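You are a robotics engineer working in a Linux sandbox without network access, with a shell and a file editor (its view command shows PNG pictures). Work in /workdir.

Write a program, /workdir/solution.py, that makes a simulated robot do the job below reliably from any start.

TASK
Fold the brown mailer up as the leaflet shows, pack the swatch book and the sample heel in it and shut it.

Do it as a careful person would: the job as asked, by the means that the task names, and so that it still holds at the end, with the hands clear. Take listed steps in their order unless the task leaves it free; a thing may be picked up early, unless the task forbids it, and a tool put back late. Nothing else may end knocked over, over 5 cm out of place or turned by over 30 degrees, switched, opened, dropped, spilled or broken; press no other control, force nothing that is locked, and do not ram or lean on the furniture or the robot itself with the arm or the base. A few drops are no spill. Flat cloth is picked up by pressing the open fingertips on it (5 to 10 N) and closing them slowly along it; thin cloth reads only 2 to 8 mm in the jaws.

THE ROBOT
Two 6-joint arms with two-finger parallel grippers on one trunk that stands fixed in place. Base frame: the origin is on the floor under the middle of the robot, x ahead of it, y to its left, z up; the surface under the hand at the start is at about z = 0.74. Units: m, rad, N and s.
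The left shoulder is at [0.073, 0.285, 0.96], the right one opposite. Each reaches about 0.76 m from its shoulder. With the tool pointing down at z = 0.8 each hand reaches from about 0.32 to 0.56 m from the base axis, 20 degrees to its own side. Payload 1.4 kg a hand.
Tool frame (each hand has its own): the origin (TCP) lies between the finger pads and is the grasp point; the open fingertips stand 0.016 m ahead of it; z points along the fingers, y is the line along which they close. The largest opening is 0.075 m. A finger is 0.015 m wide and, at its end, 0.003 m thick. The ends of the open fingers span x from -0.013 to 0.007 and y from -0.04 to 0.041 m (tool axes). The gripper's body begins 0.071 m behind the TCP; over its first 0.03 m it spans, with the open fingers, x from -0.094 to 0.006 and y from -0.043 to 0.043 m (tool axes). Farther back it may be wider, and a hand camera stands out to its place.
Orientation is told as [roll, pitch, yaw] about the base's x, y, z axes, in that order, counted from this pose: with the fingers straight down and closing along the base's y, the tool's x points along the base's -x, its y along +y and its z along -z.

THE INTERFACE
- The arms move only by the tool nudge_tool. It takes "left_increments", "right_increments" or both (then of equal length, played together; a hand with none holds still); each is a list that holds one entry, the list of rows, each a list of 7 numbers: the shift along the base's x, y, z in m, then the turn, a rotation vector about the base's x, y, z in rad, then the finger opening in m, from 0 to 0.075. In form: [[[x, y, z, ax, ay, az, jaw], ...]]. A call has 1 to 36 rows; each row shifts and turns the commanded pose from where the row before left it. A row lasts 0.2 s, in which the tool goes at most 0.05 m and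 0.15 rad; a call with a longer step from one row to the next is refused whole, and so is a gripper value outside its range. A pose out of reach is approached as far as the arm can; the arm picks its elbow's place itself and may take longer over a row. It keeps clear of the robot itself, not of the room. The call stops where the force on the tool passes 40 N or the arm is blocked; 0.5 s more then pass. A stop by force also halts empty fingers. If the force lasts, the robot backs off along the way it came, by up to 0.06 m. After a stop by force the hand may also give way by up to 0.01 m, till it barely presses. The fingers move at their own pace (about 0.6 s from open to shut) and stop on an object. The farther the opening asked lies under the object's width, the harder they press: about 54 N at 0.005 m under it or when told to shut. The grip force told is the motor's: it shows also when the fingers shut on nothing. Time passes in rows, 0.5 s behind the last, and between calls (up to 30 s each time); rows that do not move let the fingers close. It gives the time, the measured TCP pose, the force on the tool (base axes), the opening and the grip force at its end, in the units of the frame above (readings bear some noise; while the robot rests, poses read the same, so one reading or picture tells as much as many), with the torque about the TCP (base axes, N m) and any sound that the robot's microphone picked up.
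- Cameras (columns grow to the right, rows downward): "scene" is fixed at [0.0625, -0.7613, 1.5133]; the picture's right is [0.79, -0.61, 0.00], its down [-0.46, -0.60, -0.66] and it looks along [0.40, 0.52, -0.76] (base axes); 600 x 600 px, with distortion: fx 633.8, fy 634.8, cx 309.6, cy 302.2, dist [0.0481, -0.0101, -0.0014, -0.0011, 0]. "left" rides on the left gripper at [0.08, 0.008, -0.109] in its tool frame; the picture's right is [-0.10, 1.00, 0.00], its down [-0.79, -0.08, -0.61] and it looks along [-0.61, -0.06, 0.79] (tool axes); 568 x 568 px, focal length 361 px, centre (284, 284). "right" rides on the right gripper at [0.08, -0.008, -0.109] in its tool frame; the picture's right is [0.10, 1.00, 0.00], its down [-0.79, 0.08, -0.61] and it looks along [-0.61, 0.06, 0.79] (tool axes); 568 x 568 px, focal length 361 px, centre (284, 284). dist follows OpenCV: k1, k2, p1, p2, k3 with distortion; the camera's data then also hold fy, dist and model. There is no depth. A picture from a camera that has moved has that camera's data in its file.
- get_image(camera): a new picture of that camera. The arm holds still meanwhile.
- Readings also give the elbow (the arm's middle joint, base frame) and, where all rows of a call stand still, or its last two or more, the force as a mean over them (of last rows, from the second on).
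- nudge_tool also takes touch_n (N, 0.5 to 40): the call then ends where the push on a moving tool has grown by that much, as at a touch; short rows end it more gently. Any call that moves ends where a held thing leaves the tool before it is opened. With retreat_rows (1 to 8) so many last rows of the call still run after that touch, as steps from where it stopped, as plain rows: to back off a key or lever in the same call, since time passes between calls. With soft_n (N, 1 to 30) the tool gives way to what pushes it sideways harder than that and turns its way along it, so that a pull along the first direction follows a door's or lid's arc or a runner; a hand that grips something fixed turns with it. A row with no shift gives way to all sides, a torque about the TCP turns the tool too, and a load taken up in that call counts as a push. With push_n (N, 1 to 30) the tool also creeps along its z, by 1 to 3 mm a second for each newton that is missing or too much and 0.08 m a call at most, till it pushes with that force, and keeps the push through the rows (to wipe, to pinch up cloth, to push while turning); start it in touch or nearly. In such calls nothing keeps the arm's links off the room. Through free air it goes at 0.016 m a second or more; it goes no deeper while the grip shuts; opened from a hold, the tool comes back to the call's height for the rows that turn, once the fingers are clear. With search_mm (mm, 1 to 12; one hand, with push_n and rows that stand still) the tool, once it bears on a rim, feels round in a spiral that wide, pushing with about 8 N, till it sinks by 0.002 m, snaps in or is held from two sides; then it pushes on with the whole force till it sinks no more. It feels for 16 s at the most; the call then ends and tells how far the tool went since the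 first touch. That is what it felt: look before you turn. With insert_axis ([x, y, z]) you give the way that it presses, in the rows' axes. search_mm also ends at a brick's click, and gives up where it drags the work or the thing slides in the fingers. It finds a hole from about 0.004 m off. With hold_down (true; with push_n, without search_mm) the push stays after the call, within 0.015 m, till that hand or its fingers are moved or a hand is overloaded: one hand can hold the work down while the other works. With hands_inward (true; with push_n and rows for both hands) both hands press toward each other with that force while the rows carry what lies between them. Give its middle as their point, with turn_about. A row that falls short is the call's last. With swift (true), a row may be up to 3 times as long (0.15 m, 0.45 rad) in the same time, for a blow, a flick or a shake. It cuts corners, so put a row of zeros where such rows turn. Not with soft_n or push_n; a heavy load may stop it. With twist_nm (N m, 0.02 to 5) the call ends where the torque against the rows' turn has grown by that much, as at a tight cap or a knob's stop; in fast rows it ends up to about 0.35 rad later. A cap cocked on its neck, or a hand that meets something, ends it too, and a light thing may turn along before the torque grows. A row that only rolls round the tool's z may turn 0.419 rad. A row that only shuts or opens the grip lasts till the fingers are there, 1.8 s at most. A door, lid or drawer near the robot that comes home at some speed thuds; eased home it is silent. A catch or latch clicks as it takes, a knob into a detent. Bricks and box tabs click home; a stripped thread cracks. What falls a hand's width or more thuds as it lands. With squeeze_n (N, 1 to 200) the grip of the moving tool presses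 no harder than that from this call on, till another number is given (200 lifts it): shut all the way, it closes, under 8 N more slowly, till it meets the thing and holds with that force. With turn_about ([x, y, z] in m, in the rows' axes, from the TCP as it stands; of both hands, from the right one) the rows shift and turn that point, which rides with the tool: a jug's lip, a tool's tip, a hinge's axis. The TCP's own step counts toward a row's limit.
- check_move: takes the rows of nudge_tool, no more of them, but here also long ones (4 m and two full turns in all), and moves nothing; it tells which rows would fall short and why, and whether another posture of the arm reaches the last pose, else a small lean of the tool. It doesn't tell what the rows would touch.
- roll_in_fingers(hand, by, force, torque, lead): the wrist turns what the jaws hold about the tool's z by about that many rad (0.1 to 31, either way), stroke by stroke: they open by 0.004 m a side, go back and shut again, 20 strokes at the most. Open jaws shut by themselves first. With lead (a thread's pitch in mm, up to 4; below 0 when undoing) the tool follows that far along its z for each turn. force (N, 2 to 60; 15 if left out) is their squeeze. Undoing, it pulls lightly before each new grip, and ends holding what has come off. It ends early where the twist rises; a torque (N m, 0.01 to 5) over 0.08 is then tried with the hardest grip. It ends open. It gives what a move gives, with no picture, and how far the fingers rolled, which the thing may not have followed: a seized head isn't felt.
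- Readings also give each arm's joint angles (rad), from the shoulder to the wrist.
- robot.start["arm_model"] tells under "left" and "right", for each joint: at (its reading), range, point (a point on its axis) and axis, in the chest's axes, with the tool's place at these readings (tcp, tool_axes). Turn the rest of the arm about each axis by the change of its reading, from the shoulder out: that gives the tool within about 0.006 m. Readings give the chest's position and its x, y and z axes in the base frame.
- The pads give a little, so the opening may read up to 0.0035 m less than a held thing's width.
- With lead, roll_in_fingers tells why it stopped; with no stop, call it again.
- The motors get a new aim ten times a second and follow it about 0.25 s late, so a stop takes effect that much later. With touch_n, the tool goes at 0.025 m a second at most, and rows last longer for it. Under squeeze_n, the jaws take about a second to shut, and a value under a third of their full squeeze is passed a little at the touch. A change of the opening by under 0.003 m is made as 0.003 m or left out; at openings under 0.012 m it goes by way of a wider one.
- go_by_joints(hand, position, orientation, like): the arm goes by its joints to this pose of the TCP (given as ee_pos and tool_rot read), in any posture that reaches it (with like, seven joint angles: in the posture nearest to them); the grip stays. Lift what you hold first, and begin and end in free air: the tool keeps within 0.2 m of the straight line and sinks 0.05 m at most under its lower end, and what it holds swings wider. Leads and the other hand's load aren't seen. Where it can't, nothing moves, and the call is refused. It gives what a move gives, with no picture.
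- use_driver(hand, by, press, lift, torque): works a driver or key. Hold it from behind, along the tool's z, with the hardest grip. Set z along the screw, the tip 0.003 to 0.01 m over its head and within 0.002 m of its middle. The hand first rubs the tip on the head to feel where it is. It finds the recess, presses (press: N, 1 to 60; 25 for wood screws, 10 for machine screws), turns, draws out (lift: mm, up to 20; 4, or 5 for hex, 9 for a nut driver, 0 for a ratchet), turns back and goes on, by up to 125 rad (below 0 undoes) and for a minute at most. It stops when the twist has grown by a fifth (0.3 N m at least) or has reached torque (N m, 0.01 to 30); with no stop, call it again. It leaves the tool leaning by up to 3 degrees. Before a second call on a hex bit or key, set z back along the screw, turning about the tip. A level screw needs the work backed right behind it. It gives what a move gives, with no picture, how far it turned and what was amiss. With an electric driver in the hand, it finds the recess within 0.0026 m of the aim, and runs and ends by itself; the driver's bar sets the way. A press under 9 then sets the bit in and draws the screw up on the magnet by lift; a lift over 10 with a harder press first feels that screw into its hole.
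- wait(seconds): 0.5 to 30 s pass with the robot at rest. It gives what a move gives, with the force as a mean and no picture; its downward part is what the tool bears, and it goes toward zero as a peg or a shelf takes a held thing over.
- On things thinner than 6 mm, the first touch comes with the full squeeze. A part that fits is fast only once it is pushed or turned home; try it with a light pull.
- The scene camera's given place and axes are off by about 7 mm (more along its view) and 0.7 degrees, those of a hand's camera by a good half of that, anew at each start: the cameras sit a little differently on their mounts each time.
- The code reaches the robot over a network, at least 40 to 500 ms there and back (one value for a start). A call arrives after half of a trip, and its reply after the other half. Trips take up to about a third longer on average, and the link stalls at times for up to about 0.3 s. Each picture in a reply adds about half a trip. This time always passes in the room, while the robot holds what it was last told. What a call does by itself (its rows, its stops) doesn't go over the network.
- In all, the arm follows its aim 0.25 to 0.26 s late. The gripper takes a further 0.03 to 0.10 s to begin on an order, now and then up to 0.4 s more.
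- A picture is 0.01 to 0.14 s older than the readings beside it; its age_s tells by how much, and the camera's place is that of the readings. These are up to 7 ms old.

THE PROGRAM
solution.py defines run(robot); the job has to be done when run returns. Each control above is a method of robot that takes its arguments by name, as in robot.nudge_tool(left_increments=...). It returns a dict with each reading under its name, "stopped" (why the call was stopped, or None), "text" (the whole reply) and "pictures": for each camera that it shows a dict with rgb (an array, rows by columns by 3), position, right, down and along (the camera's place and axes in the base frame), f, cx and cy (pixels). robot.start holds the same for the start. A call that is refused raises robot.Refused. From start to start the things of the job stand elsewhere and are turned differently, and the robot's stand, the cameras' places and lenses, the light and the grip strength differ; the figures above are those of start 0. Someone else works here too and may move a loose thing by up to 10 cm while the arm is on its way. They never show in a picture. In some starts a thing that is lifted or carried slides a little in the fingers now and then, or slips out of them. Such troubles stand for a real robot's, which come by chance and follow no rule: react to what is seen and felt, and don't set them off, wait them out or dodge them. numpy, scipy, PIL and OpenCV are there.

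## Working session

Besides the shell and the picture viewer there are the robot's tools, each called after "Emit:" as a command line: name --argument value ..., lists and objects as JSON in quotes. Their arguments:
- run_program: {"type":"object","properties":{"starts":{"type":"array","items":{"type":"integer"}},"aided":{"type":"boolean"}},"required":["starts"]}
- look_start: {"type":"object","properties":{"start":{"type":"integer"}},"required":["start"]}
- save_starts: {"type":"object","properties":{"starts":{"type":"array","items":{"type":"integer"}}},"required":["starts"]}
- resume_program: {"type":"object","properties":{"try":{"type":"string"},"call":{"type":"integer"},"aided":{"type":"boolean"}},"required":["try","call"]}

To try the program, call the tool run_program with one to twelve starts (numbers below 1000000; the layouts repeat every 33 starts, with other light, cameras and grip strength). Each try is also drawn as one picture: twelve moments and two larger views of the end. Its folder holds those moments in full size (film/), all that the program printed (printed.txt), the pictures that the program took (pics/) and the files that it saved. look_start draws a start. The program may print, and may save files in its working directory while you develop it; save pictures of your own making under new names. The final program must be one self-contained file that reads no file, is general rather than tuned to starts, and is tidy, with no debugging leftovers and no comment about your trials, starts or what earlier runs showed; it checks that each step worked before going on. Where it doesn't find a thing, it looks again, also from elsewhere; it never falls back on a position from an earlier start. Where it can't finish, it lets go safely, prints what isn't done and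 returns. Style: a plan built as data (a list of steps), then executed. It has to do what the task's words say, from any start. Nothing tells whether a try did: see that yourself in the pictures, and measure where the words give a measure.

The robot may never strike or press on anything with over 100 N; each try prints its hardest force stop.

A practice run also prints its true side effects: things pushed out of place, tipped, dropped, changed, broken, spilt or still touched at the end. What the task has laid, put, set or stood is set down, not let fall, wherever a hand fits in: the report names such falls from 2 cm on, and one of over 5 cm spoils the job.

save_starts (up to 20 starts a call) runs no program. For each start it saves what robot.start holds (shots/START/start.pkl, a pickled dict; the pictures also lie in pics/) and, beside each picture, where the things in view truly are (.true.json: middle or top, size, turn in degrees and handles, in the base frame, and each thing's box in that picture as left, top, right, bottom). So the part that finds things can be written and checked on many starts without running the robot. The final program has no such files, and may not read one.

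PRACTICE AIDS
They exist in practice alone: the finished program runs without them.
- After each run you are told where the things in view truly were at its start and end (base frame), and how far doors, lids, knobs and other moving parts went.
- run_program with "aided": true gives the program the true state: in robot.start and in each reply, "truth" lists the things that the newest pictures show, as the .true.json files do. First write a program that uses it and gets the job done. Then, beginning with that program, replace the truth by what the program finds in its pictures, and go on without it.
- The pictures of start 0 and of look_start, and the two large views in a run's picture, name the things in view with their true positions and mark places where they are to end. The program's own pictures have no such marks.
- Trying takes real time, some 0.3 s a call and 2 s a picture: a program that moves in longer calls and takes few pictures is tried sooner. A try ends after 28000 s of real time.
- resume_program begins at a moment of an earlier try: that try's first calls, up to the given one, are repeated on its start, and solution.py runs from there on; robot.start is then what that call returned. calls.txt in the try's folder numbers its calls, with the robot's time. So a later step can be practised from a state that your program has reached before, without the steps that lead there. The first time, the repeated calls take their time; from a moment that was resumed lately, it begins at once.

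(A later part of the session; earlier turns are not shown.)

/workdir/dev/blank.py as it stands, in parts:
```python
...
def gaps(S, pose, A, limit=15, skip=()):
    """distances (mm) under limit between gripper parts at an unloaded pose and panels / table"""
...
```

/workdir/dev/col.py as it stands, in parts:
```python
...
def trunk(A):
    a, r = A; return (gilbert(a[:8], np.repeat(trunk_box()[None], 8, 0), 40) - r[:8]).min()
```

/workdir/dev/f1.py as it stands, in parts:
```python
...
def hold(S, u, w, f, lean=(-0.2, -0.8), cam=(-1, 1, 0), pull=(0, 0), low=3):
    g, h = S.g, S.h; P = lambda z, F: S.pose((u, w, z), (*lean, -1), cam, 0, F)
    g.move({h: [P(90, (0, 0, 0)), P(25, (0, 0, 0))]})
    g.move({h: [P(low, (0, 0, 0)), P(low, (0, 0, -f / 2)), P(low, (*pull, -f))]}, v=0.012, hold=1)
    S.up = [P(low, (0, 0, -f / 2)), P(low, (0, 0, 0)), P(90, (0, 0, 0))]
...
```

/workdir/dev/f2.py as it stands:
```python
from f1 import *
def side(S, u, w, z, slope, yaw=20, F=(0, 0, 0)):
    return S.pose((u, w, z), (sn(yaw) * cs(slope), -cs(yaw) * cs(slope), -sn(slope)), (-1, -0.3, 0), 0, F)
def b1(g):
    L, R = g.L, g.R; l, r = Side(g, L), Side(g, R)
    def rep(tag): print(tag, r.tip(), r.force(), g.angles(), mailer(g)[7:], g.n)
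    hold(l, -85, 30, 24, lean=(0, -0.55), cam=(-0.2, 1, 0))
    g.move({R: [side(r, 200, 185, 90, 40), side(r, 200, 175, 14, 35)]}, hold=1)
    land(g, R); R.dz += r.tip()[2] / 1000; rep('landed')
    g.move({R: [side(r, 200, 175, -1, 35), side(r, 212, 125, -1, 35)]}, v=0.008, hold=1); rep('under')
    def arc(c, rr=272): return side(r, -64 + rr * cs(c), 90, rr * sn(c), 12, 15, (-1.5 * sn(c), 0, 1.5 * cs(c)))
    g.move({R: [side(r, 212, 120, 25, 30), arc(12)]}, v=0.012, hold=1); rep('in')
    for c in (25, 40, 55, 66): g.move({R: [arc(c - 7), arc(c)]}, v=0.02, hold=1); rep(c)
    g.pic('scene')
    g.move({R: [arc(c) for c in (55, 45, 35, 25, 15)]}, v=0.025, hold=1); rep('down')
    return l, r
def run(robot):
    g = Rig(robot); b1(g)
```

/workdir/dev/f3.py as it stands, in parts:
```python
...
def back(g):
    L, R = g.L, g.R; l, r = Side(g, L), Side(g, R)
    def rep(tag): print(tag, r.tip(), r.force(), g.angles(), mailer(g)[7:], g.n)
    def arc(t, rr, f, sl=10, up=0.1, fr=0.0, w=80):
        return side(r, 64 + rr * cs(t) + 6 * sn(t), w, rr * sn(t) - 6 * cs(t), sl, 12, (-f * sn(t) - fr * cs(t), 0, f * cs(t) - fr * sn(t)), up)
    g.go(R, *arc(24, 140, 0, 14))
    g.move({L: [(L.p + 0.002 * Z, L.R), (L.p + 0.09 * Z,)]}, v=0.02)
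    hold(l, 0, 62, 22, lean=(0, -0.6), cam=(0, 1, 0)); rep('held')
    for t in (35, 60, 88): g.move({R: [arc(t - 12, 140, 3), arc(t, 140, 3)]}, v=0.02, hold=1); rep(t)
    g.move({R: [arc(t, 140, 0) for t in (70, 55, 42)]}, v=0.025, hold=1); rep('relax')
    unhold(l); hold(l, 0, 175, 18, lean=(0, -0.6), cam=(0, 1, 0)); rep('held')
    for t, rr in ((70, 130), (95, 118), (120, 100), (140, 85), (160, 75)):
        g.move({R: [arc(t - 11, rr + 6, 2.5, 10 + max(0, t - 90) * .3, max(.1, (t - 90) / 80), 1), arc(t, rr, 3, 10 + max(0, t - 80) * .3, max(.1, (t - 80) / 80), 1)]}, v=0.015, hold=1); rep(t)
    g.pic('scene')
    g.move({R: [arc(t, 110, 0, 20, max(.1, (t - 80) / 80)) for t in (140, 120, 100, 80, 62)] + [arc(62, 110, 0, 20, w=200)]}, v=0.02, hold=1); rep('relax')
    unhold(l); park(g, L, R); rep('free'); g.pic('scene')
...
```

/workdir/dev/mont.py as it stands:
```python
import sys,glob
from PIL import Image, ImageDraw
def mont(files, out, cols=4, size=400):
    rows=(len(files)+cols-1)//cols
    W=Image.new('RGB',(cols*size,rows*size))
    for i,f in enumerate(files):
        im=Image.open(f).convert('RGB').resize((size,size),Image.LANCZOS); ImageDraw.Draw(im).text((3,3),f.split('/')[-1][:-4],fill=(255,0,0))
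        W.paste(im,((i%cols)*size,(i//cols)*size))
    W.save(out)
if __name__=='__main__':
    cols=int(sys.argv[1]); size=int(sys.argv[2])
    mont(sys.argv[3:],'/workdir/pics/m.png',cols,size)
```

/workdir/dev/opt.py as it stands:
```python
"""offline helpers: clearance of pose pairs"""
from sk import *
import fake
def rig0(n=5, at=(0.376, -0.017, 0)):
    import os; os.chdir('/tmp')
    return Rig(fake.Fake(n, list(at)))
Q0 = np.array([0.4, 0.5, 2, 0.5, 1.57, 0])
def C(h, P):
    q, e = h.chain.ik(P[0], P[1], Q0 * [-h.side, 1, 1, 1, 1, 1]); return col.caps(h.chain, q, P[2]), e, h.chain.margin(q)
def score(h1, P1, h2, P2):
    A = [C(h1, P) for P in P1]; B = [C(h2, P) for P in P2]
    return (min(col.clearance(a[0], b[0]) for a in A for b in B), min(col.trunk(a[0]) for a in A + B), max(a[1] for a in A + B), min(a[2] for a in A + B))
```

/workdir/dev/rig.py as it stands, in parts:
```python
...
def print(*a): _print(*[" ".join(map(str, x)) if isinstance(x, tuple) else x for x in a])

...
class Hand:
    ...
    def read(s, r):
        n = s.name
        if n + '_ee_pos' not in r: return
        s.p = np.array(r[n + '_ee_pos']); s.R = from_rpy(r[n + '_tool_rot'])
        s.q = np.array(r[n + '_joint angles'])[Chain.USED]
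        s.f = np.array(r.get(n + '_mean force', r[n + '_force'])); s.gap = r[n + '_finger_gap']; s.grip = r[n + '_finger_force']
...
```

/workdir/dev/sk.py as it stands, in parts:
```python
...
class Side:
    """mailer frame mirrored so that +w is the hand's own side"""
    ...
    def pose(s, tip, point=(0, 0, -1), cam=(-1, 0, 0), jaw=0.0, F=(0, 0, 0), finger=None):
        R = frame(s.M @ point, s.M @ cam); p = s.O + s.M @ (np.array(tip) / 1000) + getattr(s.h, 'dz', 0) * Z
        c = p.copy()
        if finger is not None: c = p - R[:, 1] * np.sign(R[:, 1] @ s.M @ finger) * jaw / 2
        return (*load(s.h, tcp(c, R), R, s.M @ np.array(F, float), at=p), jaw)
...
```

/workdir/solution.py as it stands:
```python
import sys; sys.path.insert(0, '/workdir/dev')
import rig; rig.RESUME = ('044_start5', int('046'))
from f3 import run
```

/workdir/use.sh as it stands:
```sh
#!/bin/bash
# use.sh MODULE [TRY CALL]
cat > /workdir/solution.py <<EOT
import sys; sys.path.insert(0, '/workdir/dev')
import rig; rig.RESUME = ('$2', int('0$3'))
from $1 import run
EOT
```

View /workdir/pics/m.png

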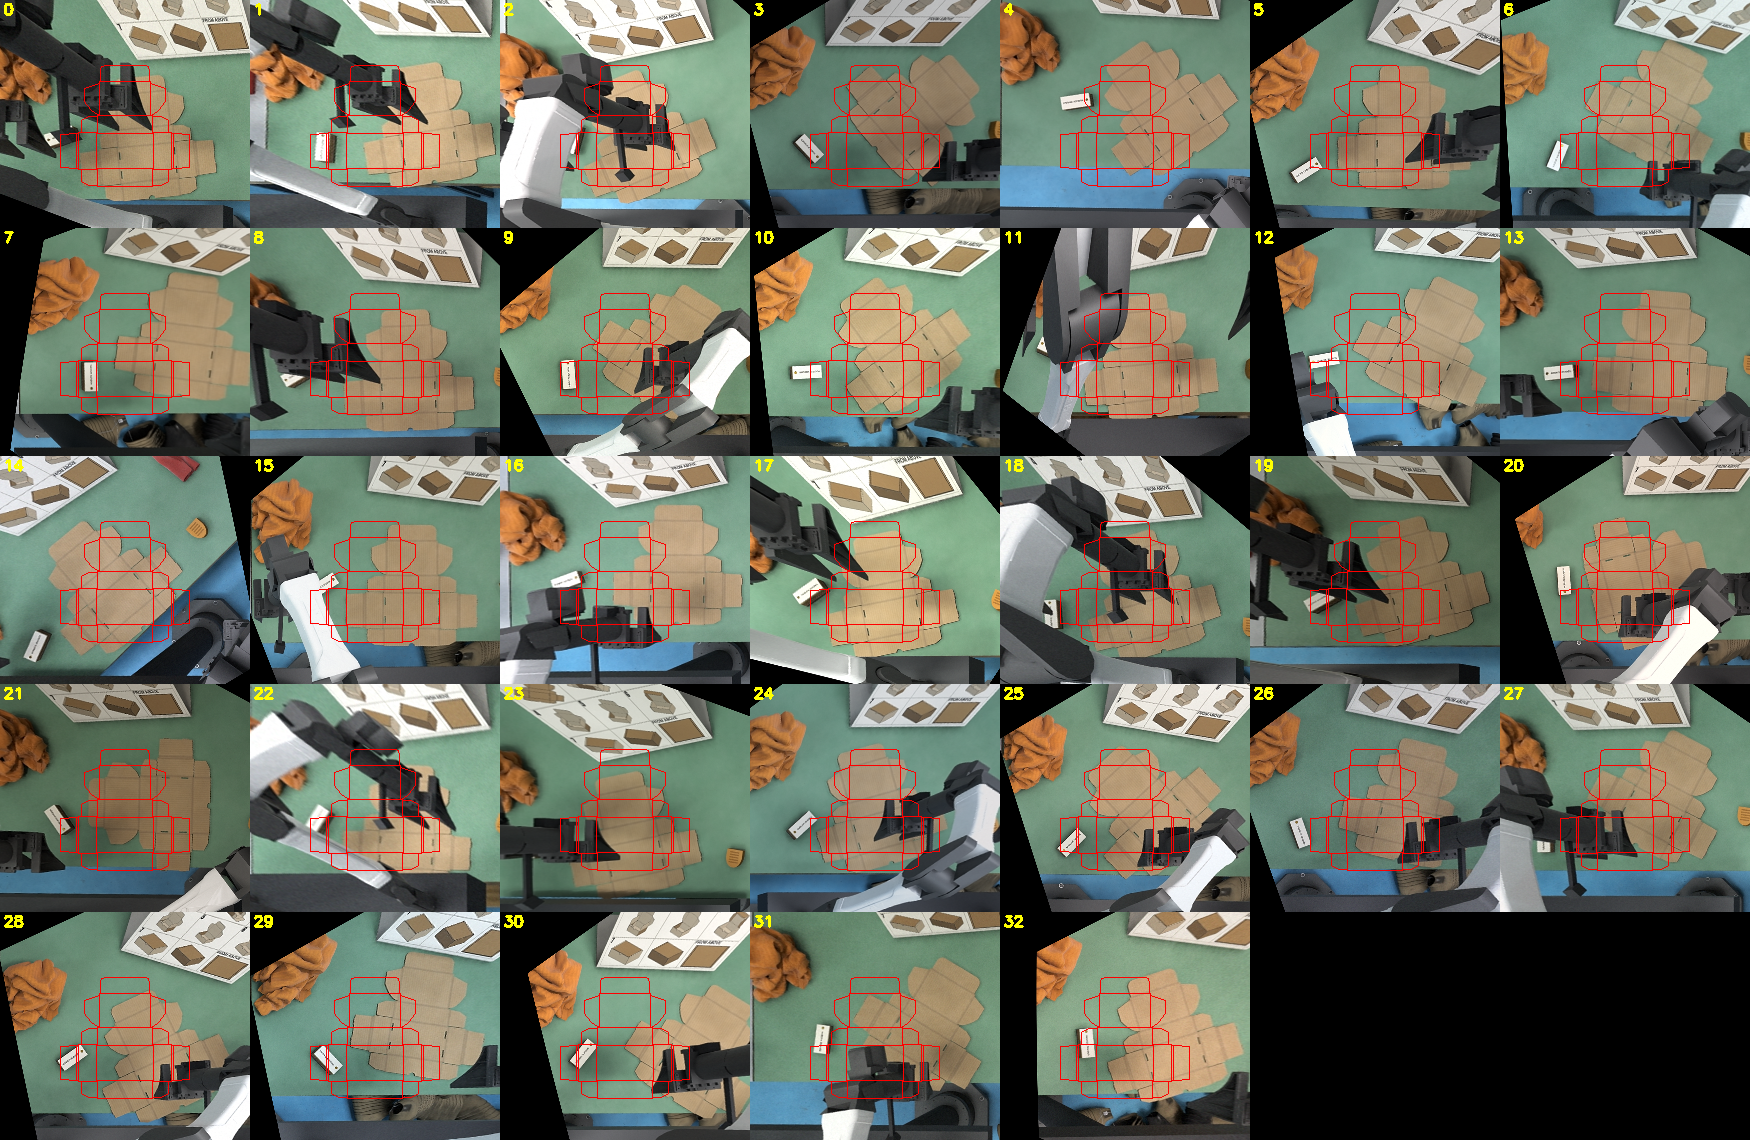

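```bash
cd /workdir
cat > dev/t14.py <<'EOF'
from opt import *
from blank import *
import itertools
for x0 in (0.376,0.41):
  g=rig0(5,(x0,0,0)); L,R=g.L,g.R; l,r=Side(g,L),Side(g,R); L.q=Q0*[-1,1,1,1,1,1]; R.q=Q0.copy()
  res=[]
  for (u,w),pu,pw,cam in itertools.product(((20,185),(20,205),(-20,195)),(0,0.25),(-0.3,-0.6),((0,1,0),(-0.5,1,0),(-1,1,0),(-1,0.4,0),(-1,0,0))):
    P=l.pose((u,w,3),(pu,pw,-1),cam); c=C(L,P); c2=C(L,l.pose((u,w,3),(pu,pw,-1),cam,0,(0,0,-18)))
    tr=min(col.trunk(c[0]),col.trunk(c2[0]))
    if tr<0.005 or c[1]>1e-3 or c2[1]>1e-3: continue
    m=min(min([40,*gaps(l,P,dict(back=th,lid=6),40,('base','outerL','front','fearL','topL','innerL')).values()]) for th in (100,115,130,145,160))
    res.append((m,round(tr,3),u,w,pu,pw,cam))
  res.sort(key=lambda x:-x[0]); print(x0)
  for x in res[:8]: print(str(x))
EOF
cd dev; python3 t14.py 2>&1 | grep -v IK | sed 's/np.float64//g'
```

```text
0.376
(40, (0.012), 20, 205, 0, -0.3, (-1, 0, 0))
(40, (0.019), 20, 205, 0, -0.6, (-1, 0.4, 0))
(40, (0.011), 20, 205, 0, -0.6, (-1, 0, 0))
(34, (0.045), 20, 205, 0, -0.6, (-1, 1, 0))
(33, (0.02), 20, 205, 0, -0.3, (-1, 0.4, 0))
(26, (0.011), 20, 185, 0, -0.6, (-1, 0, 0))
(24, (0.017), 20, 185, 0, -0.6, (-1, 0.4, 0))
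(23, (0.012), 20, 185, 0, -0.3, (-1, 0, 0))
0.41
(40, (0.041), 20, 205, 0, -0.3, (-1, 0, 0))
(40, (0.049), 20, 205, 0, -0.6, (-1, 0.4, 0))
(40, (0.041), 20, 205, 0, -0.6, (-1, 0, 0))
(40, (0.007), 20, 205, 0.25, -0.3, (-1, 0, 0))
(40, (0.007), 20, 205, 0.25, -0.6, (-1, 0.4, 0))
(40, (0.008), 20, 205, 0.25, -0.6, (-1, 0, 0))
(40, (0.009), -20, 195, 0, -0.6, (-1, 0, 0))
(36, (0.013), -20, 195, 0, -0.6, (-1, 0.4, 0))
```

```bash
cd /workdir; python3 - <<'EOF'
s=open('dev/f3.py').read()
s=s.replace("hold(l, 0, 175, 18, lean=(0, -0.6), cam=(0, 1, 0))","l, r = Side(g, L), Side(g, R); hold(l, 20, 200, 26, lean=(0, -0.5), cam=(-1, 0.6, 0))")
s=s.replace("((70, 130), (95, 118), (120, 100), (140, 85), (160, 75))","((70, 140), (95, 135), (120, 125), (145, 115), (168, 105))")
s=s.replace("arc(t - 11, rr + 6, 2.5,","arc(t - 12, rr + 4, 2,").replace("arc(t, rr, 3, 10 + max(0, t - 80) * .3, max(.1, (t - 80) / 80), 1)","arc(t, rr, 2.2, 10 + max(0, t - 80) * .3, max(.1, (t - 80) / 80), 0.5)").replace("(t - 90) / 80), 1)","(t - 90) / 80), 0.5)")
s=s.replace("for t in (70, 55, 42)]","for t in (70, 55, 36)]").replace("(140, 120, 100, 80, 62)] + [arc(62,","(140, 120, 100, 80, 68)] + [arc(68,")
open('dev/f3.py','w').write(s)
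EOF
cd dev; python3 fake.py f3 5 0.376 -0.017 0 | cut -c1-150 | grep '!!\|IK' | tail -n +3; cd ..; ./use.sh f3 044_start5 46
```

```text
(no output)
```

Emit:
resume_program --try "044_start5" --call 46 --aided true

```text
start 5: the program ran to its end; ended at 144 s after 21 calls; force stops 0; side effects: none; picture: runs/046_start5/film.png
truly, at the start (base frame, m): brown mailer middle [0.395, -0.087, 0.741], turned -88.0 degrees; swatch book middle [0.324, 0.266, 0.748], turned 124.0 degrees; brown mailer inside top [0.399, -0.087, 0.743], turned -88.0 degrees; sample heel middle [0.369, -0.461, 0.748], turned 30.0 degrees; brown mailer left front ear middle [0.297, 0.039, 0.741], turned to -0.0 degrees (shut 90.0, open 0.0); brown mailer left wall top middle [0.39, 0.083, 0.741], turned to 0.0 degrees (shut 90.0, open 0.0); brown mailer left outer wall middle [0.391, 0.048, 0.741], turned to 0.0 degrees (shut 90.0, open 0.0); brown mailer left inner wall middle [0.389, 0.117, 0.741], turned to 0.0 degrees (shut 90.0, open 0.0); brown mailer right front ear middle [0.305, -0.218, 0.741], turned to -0.0 degrees (shut 90.0, open 0.0); brown mailer left back ear middle [0.485, 0.045, 0.741], turned to 0.0 degrees (shut 90.0, open 0.0); brown mailer right outer wall middle [0.4, -0.222, 0.741], turned to 0.0 degrees (shut 90.0, open 0.0); brown mailer right wall top middle [0.401, -0.257, 0.741], turned to 0.0 degrees (shut 90.0, open 0.0); brown mailer right inner wall middle [0.402, -0.291, 0.741], turned to 0.0 degrees (shut 90.0, open 0.0); brown mailer front wall middle [0.3, -0.09, 0.741], turned to 0.0 degrees (shut 90.0, open 0.0); brown mailer right back ear middle [0.494, -0.212, 0.741], turned to 0.0 degrees (shut 90.0, open 0.0);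 brown mailer back wall middle [0.491, -0.084, 0.741], turned to -0.0 degrees (shut 90.0, open 0.0)
truly, at the end (base frame, m): brown mailer middle [0.374, -0.007, 0.742], turned -88.0 degrees; swatch book middle [0.335, 0.349, 0.748], turned 179.0 degrees; brown mailer inside top [0.378, -0.007, 0.743], turned -88.0 degrees; sample heel middle [0.369, -0.461, 0.748], turned 30.0 degrees; brown mailer right inner wall middle [0.38, -0.211, 0.742], turned to -0.0 degrees (shut 90.0, open 0.0); brown mailer left inner wall middle [0.368, 0.197, 0.742], turned to 0.2 degrees (shut 90.0, open 0.0); brown mailer right front ear middle [0.285, -0.138, 0.751], turned to 0.0 degrees (shut 90.0, open 0.0); brown mailer right wall top middle [0.379, -0.177, 0.742], turned to 0.0 degrees (shut 90.0, open 0.0); brown mailer right lid wing middle [0.47, -0.119, 0.865], turned to 9.7 degrees (shut 90.0, open 0.0); brown mailer left wall top middle [0.369, 0.163, 0.742], turned to -0.2 degrees (shut 90.0, open 0.0); brown mailer left lid wing middle [0.467, 0.111, 0.864], turned to 0.1 degrees (shut 90.0, open 0.0); brown mailer left front ear middle [0.278, 0.119, 0.751], turned to 1.3 degrees (shut 90.0, open 0.0); brown mailer right outer wall middle [0.378, -0.142, 0.742], turned to 0.0 degrees (shut 90.0, open 0.0); brown mailer left outer wall middle [0.37, 0.128, 0.742], turned to 0.0 degrees (shut 90.0, open 0.0); brown mailer right back ear middle [0.451, -0.133, 0.77], turned to -0.9 degrees (shut 90.0, open 0.0); brown mailer left back ear middle [0.444, 0.124, 0.77], turned to -0.9 degrees (shut 90.0, open 0.0)
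truly, parts that move: brown mailer left front ear turns from 90 (shut) to 0 (open) degrees: -0 at the start, -0 to 1.3 on the way, 1.3 at the end; brown mailer left wall top turns from 90 (shut) to 0 (open) degrees: 0 at the start, -0.2 to 0.1 on the way, -0.2 at the end; brown mailer left outer wall turns from 90 (shut) to 0 (open) degrees: 0 at the start, 0 to 3.1 on the way, 0 at the end; brown mailer left inner wall turns from 90 (shut) to 0 (open) degrees: 0 at the start, 0 to 0.2 on the way, 0.2 at the end; brown mailer right front ear turns from 90 (shut) to 0 (open) degrees: -0 at the start, -0 to -0 on the way, 0 at the end; brown mailer left back ear turns from 90 (shut) to 0 (open) degrees: 0 at the start, -9.1 to 1.3 on the way, -0.9 at the end; brown mailer right outer wall turns from 90 (shut) to 0 (open) degrees: 0 at the start, 0 to 0 on the way, 0 at the end; brown mailer right wall top turns from 90 (shut) to 0 (open) degrees: 0 at the start, 0 to 0 on the way, 0 at the end
held [195.4  81.3  51.9] [-0.1 -0.3  0. ] lfer=1 lber=1 fwl=18 bwl=27 rlwg=22 ld=5 [0.382, -0.009, 0.741] yaw 5 tilt 0 50
35 [178.1  78.4  74.9] [-0.5 -0.   2.3] lfer=1 lber=1 fwl=18 bwl=33 rlwg=23 ld=8 [0.382, -0.009, 0.741] yaw 5 tilt 0 51
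60 [133.1  78.6 112.9] [-0.8 -0.3  2.3] lfer=1 lber=1 fwl=18 bwl=56 rlwg=21 ld=8 [0.382, -0.009, 0.741] yaw 5 tilt 0 52
88 [ 79.1  82.3 131. ] [-4.  -0.3  1.7] lfer=1 lber=1 fwl=18 bwl=79 rlwg=14 ld=4 [0.377, -0.009, 0.742] yaw 2 tilt 0 53
relax [183.8  83.2  79.1] [-0.8 -0.6 -0.2] lfer=1 lber=1 fwl=18 bwl=40 rlwg=11 ld=2 [0.377, -0.009, 0.741] yaw 2 tilt 0 54
held [190.4  79.9  79.1] [-0.8 -0.6 -0.2] lfer=1 lber=1 fwl=18 bwl=38 rlwg=10 ld=2 [0.374, -0.007, 0.742] yaw 2 tilt 0 57
70 [111.9  79.7 125.7] [-0.5 -0.7  1.1] lfer=1 lowl=1 lber=1 fwl=18 bwl=66 rlwg=16 ld=4 [0.374, -0.007, 0.744] yaw 2 tilt 1 58
95 [ 57.   81.8 130.8] [-1.4 -1.2  0. ] lfer=1 lber=1 fwl=18 bwl=90 rlwg=14 ld=5 [0.374, -0.007, 0.743] yaw 2 tilt 1 59
120 [  5.8  83.1 107.5] [-0.8 -2.4 -1.4] lfer=1 lber=1 fwl=18 bwl=116 rlwg=12 ld=5 [0.374, -0.007, 0.742] yaw 2 tilt 0 60
145 [-24.1  80.6  73.4] [-1.1 -0.8 -3. ] lfer=1 lber=-1 fwl=18 rber=-1 bwl=136 rlwg=10 ld=8 [0.374, -0.007, 0.742] yaw 2 tilt 0 61
168 [-22.6  75.6  55.2] [-0.6 -2.9 -9.8] lfer=1 lber=-8 fwl=18 rber=-8 bwl=141 rlwg=10 ld=17 [0.374, -0.007, 0.741] yaw 2 tilt 0 62
relax [110.6 199.4 100. ] [0.2 0.1 0. ] lfer=1 fwl=18 bwl=73 rlwg=10 ld=3 [0.374, -0.007, 0.742] yaw 2 tilt 0 64
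free [-82.3 259.7 187.3] [-0.3 -0.   0.5] lfer=1 fwl=18 bwl=73 rlwg=10 ld=3 [0.374, -0.007, 0.742] yaw 2 tilt 0 66
```

```bash
cd /workdir && ls dev && cat use.sh last.sh
```

```text
__pycache__
blank.py
col.json
col.py
coll.pkl
coll2.pkl
coll_a.pkl
coll_b.pkl
e1.py
e10.py
e11.py
e11b.py
e12.py
e13.py
e14.py
e15.py
e2.py
e3.py
e4.py
e5.py
e6.py
e7.py
e8.py
e9.py
f1.py
f2.py
f3.py
fake.py
kin.py
mont.py
opt.py
rect.py
rig.py
sk.py
t1.py
t10.py
t11.py
t12.py
t13.py
t14.py
t15.py
t2.py
t3.py
t4.py
t5.py
t6.py
t7.py
t8.py
t9.py
w.py
#!/bin/bash
# use.sh MODULE [TRY CALL]
cat > /workdir/solution.py <<EOT
import sys; sys.path.insert(0, '/workdir/dev')
import rig; rig.RESUME = ('$2', int('0$3'))
from $1 import run
EOT
#!/bin/bash
# montage of the pictures of the newest run: cols size [skip]
cd /workdir; d=$(ls -d runs/* | tail -1); python3 dev/mont.py ${1:-4} ${2:-400} $(ls $d/pics/*.png | tail -n +${3:-4})
```

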